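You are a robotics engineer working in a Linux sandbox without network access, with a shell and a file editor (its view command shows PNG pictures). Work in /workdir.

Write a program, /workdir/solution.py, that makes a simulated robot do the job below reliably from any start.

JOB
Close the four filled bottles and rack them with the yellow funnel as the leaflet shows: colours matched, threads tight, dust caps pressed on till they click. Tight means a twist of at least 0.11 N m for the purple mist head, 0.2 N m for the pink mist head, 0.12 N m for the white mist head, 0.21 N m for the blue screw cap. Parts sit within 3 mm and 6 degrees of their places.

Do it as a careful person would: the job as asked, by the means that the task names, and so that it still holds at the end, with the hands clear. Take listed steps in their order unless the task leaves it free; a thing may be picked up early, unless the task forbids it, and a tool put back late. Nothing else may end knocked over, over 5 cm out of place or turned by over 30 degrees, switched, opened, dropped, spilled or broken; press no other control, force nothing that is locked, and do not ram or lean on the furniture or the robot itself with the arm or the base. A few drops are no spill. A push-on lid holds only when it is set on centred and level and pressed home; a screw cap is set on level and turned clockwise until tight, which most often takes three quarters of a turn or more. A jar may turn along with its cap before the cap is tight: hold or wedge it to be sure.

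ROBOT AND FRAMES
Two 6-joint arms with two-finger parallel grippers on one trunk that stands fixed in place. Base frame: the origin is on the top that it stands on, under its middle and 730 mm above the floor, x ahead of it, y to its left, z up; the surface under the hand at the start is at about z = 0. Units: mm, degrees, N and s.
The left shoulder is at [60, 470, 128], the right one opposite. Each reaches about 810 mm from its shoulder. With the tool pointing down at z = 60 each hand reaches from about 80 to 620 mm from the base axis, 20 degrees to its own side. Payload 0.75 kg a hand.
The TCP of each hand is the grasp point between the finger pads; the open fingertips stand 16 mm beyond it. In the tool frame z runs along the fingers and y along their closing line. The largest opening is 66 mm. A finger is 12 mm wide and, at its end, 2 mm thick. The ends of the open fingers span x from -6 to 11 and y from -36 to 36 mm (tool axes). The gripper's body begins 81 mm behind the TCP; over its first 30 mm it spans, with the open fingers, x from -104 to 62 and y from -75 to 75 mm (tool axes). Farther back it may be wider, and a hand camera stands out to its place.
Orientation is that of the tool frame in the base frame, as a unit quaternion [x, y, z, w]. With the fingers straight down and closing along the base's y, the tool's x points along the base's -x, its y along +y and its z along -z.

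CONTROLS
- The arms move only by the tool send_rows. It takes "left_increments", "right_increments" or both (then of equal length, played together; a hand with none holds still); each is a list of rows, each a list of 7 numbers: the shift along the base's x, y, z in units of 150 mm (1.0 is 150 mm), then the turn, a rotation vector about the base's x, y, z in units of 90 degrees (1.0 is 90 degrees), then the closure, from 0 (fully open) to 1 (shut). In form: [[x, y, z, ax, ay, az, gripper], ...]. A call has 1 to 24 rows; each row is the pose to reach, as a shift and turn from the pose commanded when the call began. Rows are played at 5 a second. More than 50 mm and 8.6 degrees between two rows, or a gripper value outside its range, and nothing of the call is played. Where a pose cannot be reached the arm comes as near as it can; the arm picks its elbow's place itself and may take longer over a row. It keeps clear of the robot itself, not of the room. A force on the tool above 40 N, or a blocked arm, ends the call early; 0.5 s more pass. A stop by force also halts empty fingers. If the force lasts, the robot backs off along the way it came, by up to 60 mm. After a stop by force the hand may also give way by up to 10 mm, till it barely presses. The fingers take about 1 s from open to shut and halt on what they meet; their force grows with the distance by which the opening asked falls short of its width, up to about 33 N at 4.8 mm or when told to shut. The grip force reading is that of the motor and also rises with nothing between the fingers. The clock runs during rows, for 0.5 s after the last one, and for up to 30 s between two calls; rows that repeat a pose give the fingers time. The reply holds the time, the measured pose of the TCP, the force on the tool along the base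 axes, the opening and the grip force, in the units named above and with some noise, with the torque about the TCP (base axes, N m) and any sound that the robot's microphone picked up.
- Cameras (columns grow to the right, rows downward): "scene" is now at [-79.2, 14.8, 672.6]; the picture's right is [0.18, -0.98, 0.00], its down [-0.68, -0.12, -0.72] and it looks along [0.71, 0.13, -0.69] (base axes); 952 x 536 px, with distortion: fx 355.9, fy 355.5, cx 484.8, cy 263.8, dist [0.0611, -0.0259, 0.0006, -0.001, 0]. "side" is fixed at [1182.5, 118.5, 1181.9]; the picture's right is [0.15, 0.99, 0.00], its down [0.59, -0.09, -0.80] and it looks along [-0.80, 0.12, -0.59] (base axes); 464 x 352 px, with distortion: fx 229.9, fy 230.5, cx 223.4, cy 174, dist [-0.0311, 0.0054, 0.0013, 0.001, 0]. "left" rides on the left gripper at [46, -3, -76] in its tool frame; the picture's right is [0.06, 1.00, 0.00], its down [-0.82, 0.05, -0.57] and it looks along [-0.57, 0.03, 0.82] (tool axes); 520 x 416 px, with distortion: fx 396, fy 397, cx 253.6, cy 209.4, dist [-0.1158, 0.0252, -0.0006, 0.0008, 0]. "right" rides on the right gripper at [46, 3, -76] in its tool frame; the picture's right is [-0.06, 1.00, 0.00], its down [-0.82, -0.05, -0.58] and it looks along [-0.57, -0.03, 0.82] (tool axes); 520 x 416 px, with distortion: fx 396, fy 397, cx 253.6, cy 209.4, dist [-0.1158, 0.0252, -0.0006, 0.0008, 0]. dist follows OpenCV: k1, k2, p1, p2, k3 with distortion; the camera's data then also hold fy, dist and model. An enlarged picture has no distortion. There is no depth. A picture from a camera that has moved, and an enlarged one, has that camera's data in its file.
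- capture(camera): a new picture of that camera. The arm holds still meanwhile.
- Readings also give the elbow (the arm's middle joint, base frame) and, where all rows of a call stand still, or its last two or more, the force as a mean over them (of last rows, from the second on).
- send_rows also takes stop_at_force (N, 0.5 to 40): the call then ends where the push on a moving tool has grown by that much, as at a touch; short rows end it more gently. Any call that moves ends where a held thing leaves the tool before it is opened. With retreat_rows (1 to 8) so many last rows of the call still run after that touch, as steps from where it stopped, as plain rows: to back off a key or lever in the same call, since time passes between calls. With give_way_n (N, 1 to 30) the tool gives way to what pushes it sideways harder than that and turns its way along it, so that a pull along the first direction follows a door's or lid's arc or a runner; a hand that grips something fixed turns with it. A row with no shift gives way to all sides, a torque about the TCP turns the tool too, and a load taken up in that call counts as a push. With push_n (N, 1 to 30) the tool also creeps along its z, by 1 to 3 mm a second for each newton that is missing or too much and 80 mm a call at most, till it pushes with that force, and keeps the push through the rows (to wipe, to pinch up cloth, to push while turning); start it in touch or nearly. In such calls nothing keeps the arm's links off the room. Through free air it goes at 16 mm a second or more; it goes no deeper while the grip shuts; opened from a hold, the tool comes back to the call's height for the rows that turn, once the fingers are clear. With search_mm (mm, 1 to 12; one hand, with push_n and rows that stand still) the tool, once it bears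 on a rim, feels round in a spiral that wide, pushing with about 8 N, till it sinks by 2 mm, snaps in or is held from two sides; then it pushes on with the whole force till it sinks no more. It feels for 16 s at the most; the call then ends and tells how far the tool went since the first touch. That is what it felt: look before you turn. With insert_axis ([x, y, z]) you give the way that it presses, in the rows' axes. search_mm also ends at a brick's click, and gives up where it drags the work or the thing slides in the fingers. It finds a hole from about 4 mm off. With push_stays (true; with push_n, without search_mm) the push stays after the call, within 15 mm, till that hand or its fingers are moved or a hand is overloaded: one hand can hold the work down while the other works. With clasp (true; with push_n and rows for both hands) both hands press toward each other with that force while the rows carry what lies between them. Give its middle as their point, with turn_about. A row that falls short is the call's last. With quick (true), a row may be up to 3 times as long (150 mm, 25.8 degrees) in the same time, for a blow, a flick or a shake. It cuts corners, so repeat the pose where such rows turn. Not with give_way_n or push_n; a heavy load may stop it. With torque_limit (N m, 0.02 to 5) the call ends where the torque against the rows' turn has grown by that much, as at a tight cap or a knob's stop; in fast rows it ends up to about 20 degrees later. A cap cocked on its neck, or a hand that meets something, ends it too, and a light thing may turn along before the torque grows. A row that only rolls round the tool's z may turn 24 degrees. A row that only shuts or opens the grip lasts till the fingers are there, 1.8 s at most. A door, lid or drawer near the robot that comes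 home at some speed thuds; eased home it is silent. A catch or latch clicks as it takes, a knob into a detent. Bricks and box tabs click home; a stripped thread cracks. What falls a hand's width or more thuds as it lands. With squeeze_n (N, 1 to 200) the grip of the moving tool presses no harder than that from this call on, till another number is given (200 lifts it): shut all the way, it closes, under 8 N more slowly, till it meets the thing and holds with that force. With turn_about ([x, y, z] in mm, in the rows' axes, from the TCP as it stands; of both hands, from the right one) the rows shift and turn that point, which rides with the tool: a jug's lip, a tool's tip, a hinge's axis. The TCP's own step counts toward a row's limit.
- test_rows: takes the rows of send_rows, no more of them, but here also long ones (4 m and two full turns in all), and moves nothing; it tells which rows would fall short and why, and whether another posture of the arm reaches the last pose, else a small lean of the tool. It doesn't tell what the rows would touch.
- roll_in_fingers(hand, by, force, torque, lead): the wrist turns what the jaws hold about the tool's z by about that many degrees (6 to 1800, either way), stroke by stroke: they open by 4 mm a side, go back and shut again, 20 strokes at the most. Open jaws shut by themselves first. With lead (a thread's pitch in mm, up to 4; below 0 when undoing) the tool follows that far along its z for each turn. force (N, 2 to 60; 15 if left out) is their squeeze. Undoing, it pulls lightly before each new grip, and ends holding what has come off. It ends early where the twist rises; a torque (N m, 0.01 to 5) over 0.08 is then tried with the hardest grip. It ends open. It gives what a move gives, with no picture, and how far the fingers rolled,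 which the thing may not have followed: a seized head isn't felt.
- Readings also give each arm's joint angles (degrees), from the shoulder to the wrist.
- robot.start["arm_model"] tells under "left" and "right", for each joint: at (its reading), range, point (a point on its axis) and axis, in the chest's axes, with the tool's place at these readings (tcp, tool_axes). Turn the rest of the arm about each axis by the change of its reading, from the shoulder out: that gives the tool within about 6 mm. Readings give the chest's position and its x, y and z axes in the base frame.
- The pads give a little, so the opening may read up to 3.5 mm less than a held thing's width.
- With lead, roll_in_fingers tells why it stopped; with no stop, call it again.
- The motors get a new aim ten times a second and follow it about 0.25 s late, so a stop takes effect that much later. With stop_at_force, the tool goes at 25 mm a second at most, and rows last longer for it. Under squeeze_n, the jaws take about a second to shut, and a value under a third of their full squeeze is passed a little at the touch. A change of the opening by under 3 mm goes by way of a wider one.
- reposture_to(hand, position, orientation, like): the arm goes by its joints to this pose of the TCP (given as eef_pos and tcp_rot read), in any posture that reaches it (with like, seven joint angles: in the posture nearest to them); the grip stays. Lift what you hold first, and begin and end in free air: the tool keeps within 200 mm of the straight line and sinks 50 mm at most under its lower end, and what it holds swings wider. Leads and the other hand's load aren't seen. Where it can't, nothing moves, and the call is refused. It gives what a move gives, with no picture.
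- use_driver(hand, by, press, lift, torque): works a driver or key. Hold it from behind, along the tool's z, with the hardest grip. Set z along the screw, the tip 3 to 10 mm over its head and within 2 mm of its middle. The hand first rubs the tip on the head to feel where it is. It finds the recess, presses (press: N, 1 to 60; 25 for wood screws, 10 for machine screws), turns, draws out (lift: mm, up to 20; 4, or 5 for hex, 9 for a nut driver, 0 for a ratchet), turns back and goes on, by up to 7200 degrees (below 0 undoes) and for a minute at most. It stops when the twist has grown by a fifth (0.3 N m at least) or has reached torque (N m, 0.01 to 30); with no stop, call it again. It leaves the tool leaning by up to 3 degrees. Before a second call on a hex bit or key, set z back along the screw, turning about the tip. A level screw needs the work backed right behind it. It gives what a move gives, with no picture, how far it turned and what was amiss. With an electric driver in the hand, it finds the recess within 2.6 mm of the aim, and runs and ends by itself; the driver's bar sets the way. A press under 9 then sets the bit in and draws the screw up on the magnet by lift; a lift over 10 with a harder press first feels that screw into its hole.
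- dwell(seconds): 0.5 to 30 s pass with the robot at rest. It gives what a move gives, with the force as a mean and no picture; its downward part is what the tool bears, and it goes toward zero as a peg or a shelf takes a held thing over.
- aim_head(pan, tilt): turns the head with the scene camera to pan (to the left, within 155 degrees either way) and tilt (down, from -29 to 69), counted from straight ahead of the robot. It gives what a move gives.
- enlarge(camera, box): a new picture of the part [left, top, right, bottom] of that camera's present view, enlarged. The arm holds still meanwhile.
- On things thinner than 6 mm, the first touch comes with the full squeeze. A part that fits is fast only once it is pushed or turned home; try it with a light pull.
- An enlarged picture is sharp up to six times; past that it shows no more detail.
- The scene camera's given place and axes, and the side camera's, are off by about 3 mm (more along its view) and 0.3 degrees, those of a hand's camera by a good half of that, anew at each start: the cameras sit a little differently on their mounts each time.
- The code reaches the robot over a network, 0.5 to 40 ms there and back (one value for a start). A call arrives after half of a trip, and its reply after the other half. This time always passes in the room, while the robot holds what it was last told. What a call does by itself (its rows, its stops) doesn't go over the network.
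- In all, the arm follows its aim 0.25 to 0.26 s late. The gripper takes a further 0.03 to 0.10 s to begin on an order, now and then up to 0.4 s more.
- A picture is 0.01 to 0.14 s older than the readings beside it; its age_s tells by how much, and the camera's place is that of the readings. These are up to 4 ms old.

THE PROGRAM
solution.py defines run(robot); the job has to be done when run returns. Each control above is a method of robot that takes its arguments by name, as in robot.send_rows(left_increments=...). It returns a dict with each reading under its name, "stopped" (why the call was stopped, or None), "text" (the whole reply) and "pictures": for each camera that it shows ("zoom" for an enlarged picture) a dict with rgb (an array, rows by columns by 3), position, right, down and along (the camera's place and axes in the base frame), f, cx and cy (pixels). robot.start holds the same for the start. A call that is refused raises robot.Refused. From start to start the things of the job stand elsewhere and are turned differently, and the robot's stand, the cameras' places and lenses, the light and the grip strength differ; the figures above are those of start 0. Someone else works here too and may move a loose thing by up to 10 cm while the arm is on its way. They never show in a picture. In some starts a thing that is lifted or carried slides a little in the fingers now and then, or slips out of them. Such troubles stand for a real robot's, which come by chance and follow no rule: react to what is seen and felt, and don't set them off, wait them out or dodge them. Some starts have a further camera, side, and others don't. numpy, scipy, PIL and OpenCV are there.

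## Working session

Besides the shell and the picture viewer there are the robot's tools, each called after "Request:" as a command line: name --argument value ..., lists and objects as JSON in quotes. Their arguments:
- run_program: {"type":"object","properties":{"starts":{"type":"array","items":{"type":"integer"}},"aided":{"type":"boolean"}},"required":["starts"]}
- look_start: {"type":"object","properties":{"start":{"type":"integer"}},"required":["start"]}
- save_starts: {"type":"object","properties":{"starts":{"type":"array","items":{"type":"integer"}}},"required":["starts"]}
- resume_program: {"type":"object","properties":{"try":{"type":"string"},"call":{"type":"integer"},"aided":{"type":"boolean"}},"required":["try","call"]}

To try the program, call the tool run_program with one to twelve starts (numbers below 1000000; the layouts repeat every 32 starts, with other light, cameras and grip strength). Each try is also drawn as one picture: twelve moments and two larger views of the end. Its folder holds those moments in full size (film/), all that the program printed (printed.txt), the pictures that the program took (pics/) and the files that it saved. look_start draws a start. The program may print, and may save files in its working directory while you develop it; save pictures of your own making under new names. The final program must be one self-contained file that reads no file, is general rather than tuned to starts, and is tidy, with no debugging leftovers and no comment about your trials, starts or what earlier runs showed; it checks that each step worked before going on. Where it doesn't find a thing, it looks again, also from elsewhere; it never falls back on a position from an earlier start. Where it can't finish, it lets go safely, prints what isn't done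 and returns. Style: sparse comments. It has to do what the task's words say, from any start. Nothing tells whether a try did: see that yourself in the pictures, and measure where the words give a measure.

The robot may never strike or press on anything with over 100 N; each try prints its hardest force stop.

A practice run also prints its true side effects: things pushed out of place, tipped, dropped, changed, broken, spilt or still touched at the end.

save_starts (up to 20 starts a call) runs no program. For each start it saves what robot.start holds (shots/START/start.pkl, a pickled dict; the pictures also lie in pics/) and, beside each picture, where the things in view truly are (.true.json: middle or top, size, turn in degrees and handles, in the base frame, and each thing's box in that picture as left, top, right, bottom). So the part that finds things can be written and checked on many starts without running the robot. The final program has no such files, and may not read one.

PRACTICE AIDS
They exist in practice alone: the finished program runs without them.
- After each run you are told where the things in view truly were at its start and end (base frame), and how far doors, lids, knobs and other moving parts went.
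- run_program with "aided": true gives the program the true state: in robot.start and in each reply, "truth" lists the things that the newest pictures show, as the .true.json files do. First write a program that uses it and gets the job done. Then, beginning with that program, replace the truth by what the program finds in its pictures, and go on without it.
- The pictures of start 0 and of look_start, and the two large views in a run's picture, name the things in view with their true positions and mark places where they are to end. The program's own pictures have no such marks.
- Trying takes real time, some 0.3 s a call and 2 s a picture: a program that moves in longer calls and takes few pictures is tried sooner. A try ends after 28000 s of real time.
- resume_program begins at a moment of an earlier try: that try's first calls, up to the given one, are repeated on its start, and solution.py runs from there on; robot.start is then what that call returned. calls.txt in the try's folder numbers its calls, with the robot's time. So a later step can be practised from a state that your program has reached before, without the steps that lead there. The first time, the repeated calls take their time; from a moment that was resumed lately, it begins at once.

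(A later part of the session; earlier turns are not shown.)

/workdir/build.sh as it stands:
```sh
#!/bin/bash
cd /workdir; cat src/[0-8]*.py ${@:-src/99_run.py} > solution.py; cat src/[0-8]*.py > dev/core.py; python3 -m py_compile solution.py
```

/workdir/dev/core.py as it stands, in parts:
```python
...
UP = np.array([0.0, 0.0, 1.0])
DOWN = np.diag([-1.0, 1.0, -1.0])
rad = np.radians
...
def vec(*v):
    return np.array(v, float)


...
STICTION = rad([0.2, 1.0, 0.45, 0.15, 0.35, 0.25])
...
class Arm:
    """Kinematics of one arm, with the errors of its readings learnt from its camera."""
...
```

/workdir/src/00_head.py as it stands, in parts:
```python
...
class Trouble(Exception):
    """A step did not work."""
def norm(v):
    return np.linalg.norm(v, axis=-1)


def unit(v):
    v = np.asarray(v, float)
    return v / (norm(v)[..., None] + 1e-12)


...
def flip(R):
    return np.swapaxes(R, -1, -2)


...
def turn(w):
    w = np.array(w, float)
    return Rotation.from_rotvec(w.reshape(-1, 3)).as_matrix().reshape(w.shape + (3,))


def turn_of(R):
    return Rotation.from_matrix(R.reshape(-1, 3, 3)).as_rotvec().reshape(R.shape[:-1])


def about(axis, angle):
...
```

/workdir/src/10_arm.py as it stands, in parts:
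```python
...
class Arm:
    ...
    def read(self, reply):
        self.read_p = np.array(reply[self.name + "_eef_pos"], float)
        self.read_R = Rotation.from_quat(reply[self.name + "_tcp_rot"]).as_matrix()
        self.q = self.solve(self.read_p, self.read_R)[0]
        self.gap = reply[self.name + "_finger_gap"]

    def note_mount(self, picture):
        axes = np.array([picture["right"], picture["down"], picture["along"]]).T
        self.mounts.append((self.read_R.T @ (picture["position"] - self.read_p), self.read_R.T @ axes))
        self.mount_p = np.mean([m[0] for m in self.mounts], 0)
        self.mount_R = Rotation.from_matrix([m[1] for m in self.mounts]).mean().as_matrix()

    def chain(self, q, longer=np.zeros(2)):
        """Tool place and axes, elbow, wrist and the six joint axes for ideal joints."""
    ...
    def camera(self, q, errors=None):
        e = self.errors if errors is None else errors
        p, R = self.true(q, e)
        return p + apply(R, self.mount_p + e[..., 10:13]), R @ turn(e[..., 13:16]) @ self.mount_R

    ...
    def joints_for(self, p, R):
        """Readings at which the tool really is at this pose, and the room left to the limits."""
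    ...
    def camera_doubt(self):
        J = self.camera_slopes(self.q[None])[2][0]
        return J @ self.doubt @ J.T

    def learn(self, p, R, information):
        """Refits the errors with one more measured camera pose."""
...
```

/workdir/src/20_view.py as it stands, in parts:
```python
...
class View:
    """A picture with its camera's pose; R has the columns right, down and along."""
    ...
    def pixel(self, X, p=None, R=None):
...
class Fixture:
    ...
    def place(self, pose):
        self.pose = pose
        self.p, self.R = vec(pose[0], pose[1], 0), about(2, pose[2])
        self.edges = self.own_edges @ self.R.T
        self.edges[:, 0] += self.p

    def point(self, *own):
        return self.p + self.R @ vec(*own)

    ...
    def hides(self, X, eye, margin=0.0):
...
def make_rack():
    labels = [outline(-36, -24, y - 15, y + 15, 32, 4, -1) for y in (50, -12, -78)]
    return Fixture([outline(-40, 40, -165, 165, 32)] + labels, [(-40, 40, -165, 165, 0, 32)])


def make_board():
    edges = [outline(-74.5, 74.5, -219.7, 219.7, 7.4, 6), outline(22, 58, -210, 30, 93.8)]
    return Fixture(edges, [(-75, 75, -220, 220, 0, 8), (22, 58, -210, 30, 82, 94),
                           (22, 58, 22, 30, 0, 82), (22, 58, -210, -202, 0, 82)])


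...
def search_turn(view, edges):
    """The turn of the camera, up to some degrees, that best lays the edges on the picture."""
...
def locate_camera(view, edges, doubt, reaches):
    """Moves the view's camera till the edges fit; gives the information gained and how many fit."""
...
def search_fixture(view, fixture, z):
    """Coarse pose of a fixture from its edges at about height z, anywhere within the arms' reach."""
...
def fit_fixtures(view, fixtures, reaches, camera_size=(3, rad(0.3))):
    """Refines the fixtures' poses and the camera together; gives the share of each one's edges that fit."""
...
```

```bash
cd /workdir; cat > src/30_bot.py <<'E'
# ---------------------------------------------------------------- moving and looking

def line(p0, R0, p1, R1, step=8.0):
    w = turn_of(R1 @ R0.T)
    k = np.linspace(0, 1, int(max(norm(p1 - p0) / step, norm(w) / rad(step / 3))) + 2)[1:, None]
    return p0 + (p1 - p0) * k, turn(w * k) @ R0


class Bot:
    """The robot's controls in terms of true poses."""

    def __init__(self, robot):
        self.robot = robot
        self.reply = robot.start
        self.left, self.right = self.arms = [Arm(name, robot.start) for name in ("left", "right")]
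        self.rack, self.board = make_rack(), make_board()
        self.fixtures = [self.rack, self.board]
        self.heard = []
        self.scene = None

    def call(self, control, **arguments):
        self.reply = reply = getattr(self.robot, control)(**arguments)
        for arm in self.arms:
            if arm.name + "_eef_pos" in reply:
                arm.read(reply)
        return reply

    def other(self, arm):
        return self.left if arm is self.right else self.right

    def send(self, arm, commands, hold=0, **options):
        """Plays joint commands as rows; gives the reason for a stop, if any."""
        commands = np.array(list(commands) + [commands[-1]] * hold)
        for part in np.array_split(commands, -(-len(commands) // 24)):
            p0, R0 = arm.chain(arm.command)[:2]
            p, R = arm.chain(part)[:2]
            w = turn_of(R @ R0.T)
            for k in range(1, len(w)):
                other_way = w[k] - 2 * np.pi * unit(w[k])
                if norm(other_way - w[k - 1]) < norm(w[k] - w[k - 1]):
                    w[k] = other_way
            rows = np.c_[(p - p0) / 150, w / (np.pi / 2), np.full(len(p), arm.closure)]
            before = arm.q
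            stopped = self.call("send_rows", **{arm.name + "_increments": rows.tolist()}, **options)["stopped"]
            arm.command = part[-1]
            if stopped:
                arm.command = arm.q.copy()
                return stopped
        return None

    def follow(self, arm, path, speed=200.0, hold=0, free=True, **options):
        """Moves along a path of joint readings, leading each joint by its friction."""
        path = np.vstack([arm.q, path])
        lead, slack = [np.clip(arm.command - arm.q, -STICTION, STICTION)], np.zeros(6)
        for change in np.diff(path, axis=0):
            slack = np.where(slack * change < 0, change, slack + change)
            lead.append(np.where(np.abs(slack) > rad(0.08), STICTION * np.sign(slack), lead[-1]))
        commands = path + lead
        commands[0] = arm.command
        p, R = arm.chain(commands)[:2]
        cost = np.maximum(norm(np.diff(p, axis=0)) / min(speed / 5, 45),
                          norm(turn_of(R[1:] @ flip(R[:-1]))) / rad(min(2 + speed / 25, 8)))
        along = np.r_[0, np.cumsum(cost + 1e-6)]
        count = int(np.ceil(along[-1]))
        marks = np.linspace(0, 1, count + 1)[1:] if count < 3 else np.arange(0.5, count + 1).clip(0, count) / count
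        rows = np.array([np.interp(marks * along[-1], along, c) for c in commands.T]).T
        before = arm.q
        stopped = self.send(arm, rows, hold, **options)
        if free and not stopped:
            moved = (np.abs(arm.q - before) > rad(0.25)) & (np.abs(lead[-1]) == STICTION)
            arm.command = np.where(moved, arm.q + lead[-1], arm.command)
        return stopped

    def straight(self, arm, p, R, speed=200.0, hold=0, **options):
        path, room = arm.joints_for(*line(*arm.pose(), p, R))
        if room[-1] < 0 or np.abs(np.diff(np.vstack([arm.q, path]), axis=0)).max() > rad(25):
            raise Trouble("the %s hand cannot move straight there" % arm.name)
        return self.follow(arm, path, speed, hold, **options)

    def settle(self, arm, p, R, within=0.8, tries=3, beyond=0.0):
        """Corrects the pose till the point 'beyond' past the grasp point is within the tolerance."""
        q = arm.joints_for(p, R)[0]
        for _ in range(tries):
            now_p, now_R = arm.pose()
            if norm(now_p - p + (now_R - R)[:, 2] * beyond) < within and norm(turn_of(now_R @ R.T)) < rad(1):
                return
            self.follow(arm, q[None], hold=1)

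    def look(self, arm, box=None):
        """A picture by a hand's camera, placed by the landmarks that it shows."""
        if box is None:
            picture = self.call("capture", camera=arm.name)["pictures"][arm.name]
        else:
            picture = self.call("enlarge", camera=arm.name, box=box)["pictures"]["zoom"]
        arm.note_mount(picture)
        view = View(picture)
        view.p, view.R = arm.camera(arm.q)
        view.arm, view.tool = arm, arm.pose()
        view.blocked = finger_mask(view, arm)
        edges = np.concatenate([f.edges for f in self.fixtures])
        edges = edges[~np.any([f.hides(edges[:, 0], view.p, -1.5) for f in self.fixtures], 0)]
        doubt = arm.camera_doubt() * 2 + np.diag([0.5 ** 2] * 3 + [rad(0.15) ** 2] * 3)
        unsure = np.sqrt(np.diag(doubt)[3:].max()) * view.f[0]
        if unsure > 8 and box is None:
            view.R = search_turn(view, edges)
        information, fitting, expected = locate_camera(view, edges, doubt, (10, 6, 4, 3, 2)[0 if unsure > 3 else 1:])
        view.fit = fitting, expected
        view.information = information
        if fitting > 40 and fitting > 0.4 * expected:
            arm.learn(view.p, view.R, information)
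        else:
            view.p, view.R = arm.camera(arm.q)
        return view

    def overview(self, centre, width):
        """An enlarged scene picture of about this width (mm) round a point."""
        base = self.scene
        half = np.clip(base.f[0] * width / 2 / ((centre - base.p) @ base.R[:, 2]), 79, base.size[0] / 2 - 1)
        half = vec(half, half * base.size[1] / base.size[0])
        middle = np.clip(base.pixel(centre), half, base.size - half)
        box = [int(v) for v in np.r_[middle - half, middle + half]]
        view = View(self.call("enlarge", camera="scene", box=box)["pictures"]["zoom"])
        view.p, view.R, view.arm = base.p, base.R, None
        return view

    def find_fixtures(self):
        self.call("aim_head", pan=-15, tilt=55)
        self.call("dwell", seconds=0.5)
        self.scene = View(self.call("capture", camera="scene")["pictures"]["scene"])
        for fixture, z in (self.rack, 32), (self.board, 7.4):
            score, pose = search_fixture(self.scene, fixture, z)
            fixture.place(pose)
        view = self.overview((self.rack.p + self.board.p) / 2 + (20, 0, 20), 800)
        shares = fit_fixtures(view, self.fixtures, (10, 6, 3, 2, 2))
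        self.scene.p, self.scene.R = view.p, view.R
        return view, shares


def finger_mask(view, arm):
    p, R = view.tool
    mask = np.zeros(view.rgb.shape[:2], "u1")
    g = arm.gap / 2
    for side in -1, 1:
        corners = vec(*[(x, side * (g + y), z) for x, y, z in
                        [(8, -1.5, 18), (-8, -1.5, 18), (8, 5, 18), (14, -1.5, -25), (-16, -1.5, -25), (14, 22, -25),
                         (16, -1.5, -55), (-25, -1.5, -55), (16, 30, -55)]])
        along = np.linspace(0, 1, 6)[:, None, None, None]
        points = (corners[:, None] * along + corners * (1 - along)).reshape(-1, 3)
        hull = cv2.convexHull(view.pixel(p + points @ R.T).clip(-2e4, 2e4).astype("i4"))
        cv2.fillConvexPoly(mask, hull, 1)
    return mask.astype("f4")


E
cat > dev/rec.py <<'E'
import pickle, time
def strip(r): return {k:(v if k!='pictures' else {c:{a:b for a,b in p.items() if a!='rgb'} for c,p in v.items()}) for k,v in r.items()}
class Rec:
    """dev only: logs every call so that a run can be replayed offline"""
    def __init__(s,robot): s.robot=robot; s.start=robot.start; s.log=[]; s.Refused=robot.Refused; s.truth={}; s.note(robot.start)
    def note(s,r):
        for t in r.get('truth',[]): s.truth[t['name']]=t
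    def __getattr__(s,name):
        def f(**kw):
            r=getattr(s.robot,name)(**kw); s.log.append((name,kw,strip(r))); s.note(r); return r
        return f
    def save(s,extra=None): pickle.dump((strip(s.start),s.log,extra),open('log.pkl','wb'))
np.set_printoptions(suppress=True,linewidth=200,precision=2)
E
cat > dev/x1.py <<'E'
def run(robot):
    robot=Rec(robot); B=Bot(robot); out=[]
    L,R_=B.left,B.right
    B.straight(L,vec(330,400,300),DOWN); B.straight(R_,vec(280,-500,330),DOWN)
    v,sh=B.find_fixtures(); print(sh,B.rack.pose,B.board.pose)
    rng=np.random.default_rng(1)
    for arm in (R_,L):
        n=0
        while n<(20 if arm is R_ else 14):
            tgt=B.rack.p+[rng.uniform(0,200),rng.uniform(-140,140) if arm is R_ else rng.uniform(0,160),30]
            yaw=rng.uniform(-40,170) if arm is R_ else rng.uniform(-170,20)
            k=1 if n<4 else 2
            R=about(2,rad(yaw))@about(1,rad(rng.uniform(-10,20)*k))@about(0,rad(rng.uniform(-20,20)*k))@DOWN
            P=tgt-R@np.array([-.5,0,.86])*rng.uniform(260,380)-R@[46,0,-76]
            if not(190<P[2]<360 and 170<P[0]<460): continue
            q,room=arm.joints_for(P,R)
            if room<rad(8) or np.abs(q-arm.q).max()>rad(70): continue
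            path=arm.q+(q-arm.q)*np.linspace(0,1,30)[1:,None]
            if arm.chain(path)[0][:,2].min()<185 or arm.chain(path)[3][:,2].min()<200 or arm.chain(path)[3][:,0].min()<130: continue
            st=B.follow(arm,path,hold=1); e1=arm.pose()[0]-P
            B.settle(arm,P,R,0.1,1); e2=arm.pose()[0]-P
            B.settle(arm,P,R,0.1,1); e3=arm.pose()[0]-P
            p0,R0=arm.camera(arm.q); t=time.time(); v=B.look(arm); n+=1
            print(arm.name,st,'e',e1,e2,e3,'fit',v.fit,'pred',v.p-p0,np.degrees(turn_of(v.R@R0.T)),'%.1f'%(time.time()-t))
        print(np.degrees(arm.errors[:10]),arm.errors[10:13],np.degrees(arm.errors[13:16]),arm.errors[16:19],np.degrees(arm.errors[19:21]),arm.errors[21:])
        out.append((arm.sightings,arm.mount_p,arm.mount_R))
        q=arm.joints_for(vec(280,-500 if arm is R_ else 500,330),DOWN)[0]
        B.follow(arm,arm.q+(q-arm.q)*np.linspace(0,1,30)[1:,None])
    if abs(robot.start['left_eef_pos'][2]-293.5)<1:
        for yaw,g in ((0,0),(90,0),(0,.7),(90,.7),(180,.7)):
            P=vec(330,-120,330); z=-B.scene.R[:,1]; d=unit(P-B.scene.p); z=unit(-UP+d*(d@UP)); y=np.cross(z,-d)
            R=np.array([-d,y,z]).T@about(2,rad(yaw-360*(yaw>100))); 
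            q,room=R_.joints_for(P,R); print(room)
            if room<0: continue
            R_.closure=g; B.follow(R_,R_.q+(q-R_.q)*np.linspace(0,1,30)[1:,None],hold=3)
            v=B.overview(P-z*60,420); pickle.dump((v.rgb,v.p,v.R,v.f,v.c,R_.pose(),R_.gap),open(f'grip{yaw}_{g}.pkl','wb'))
    robot.save(out)
E
./build.sh dev/rec.py dev/x1.py
```

```text
(no output)
```

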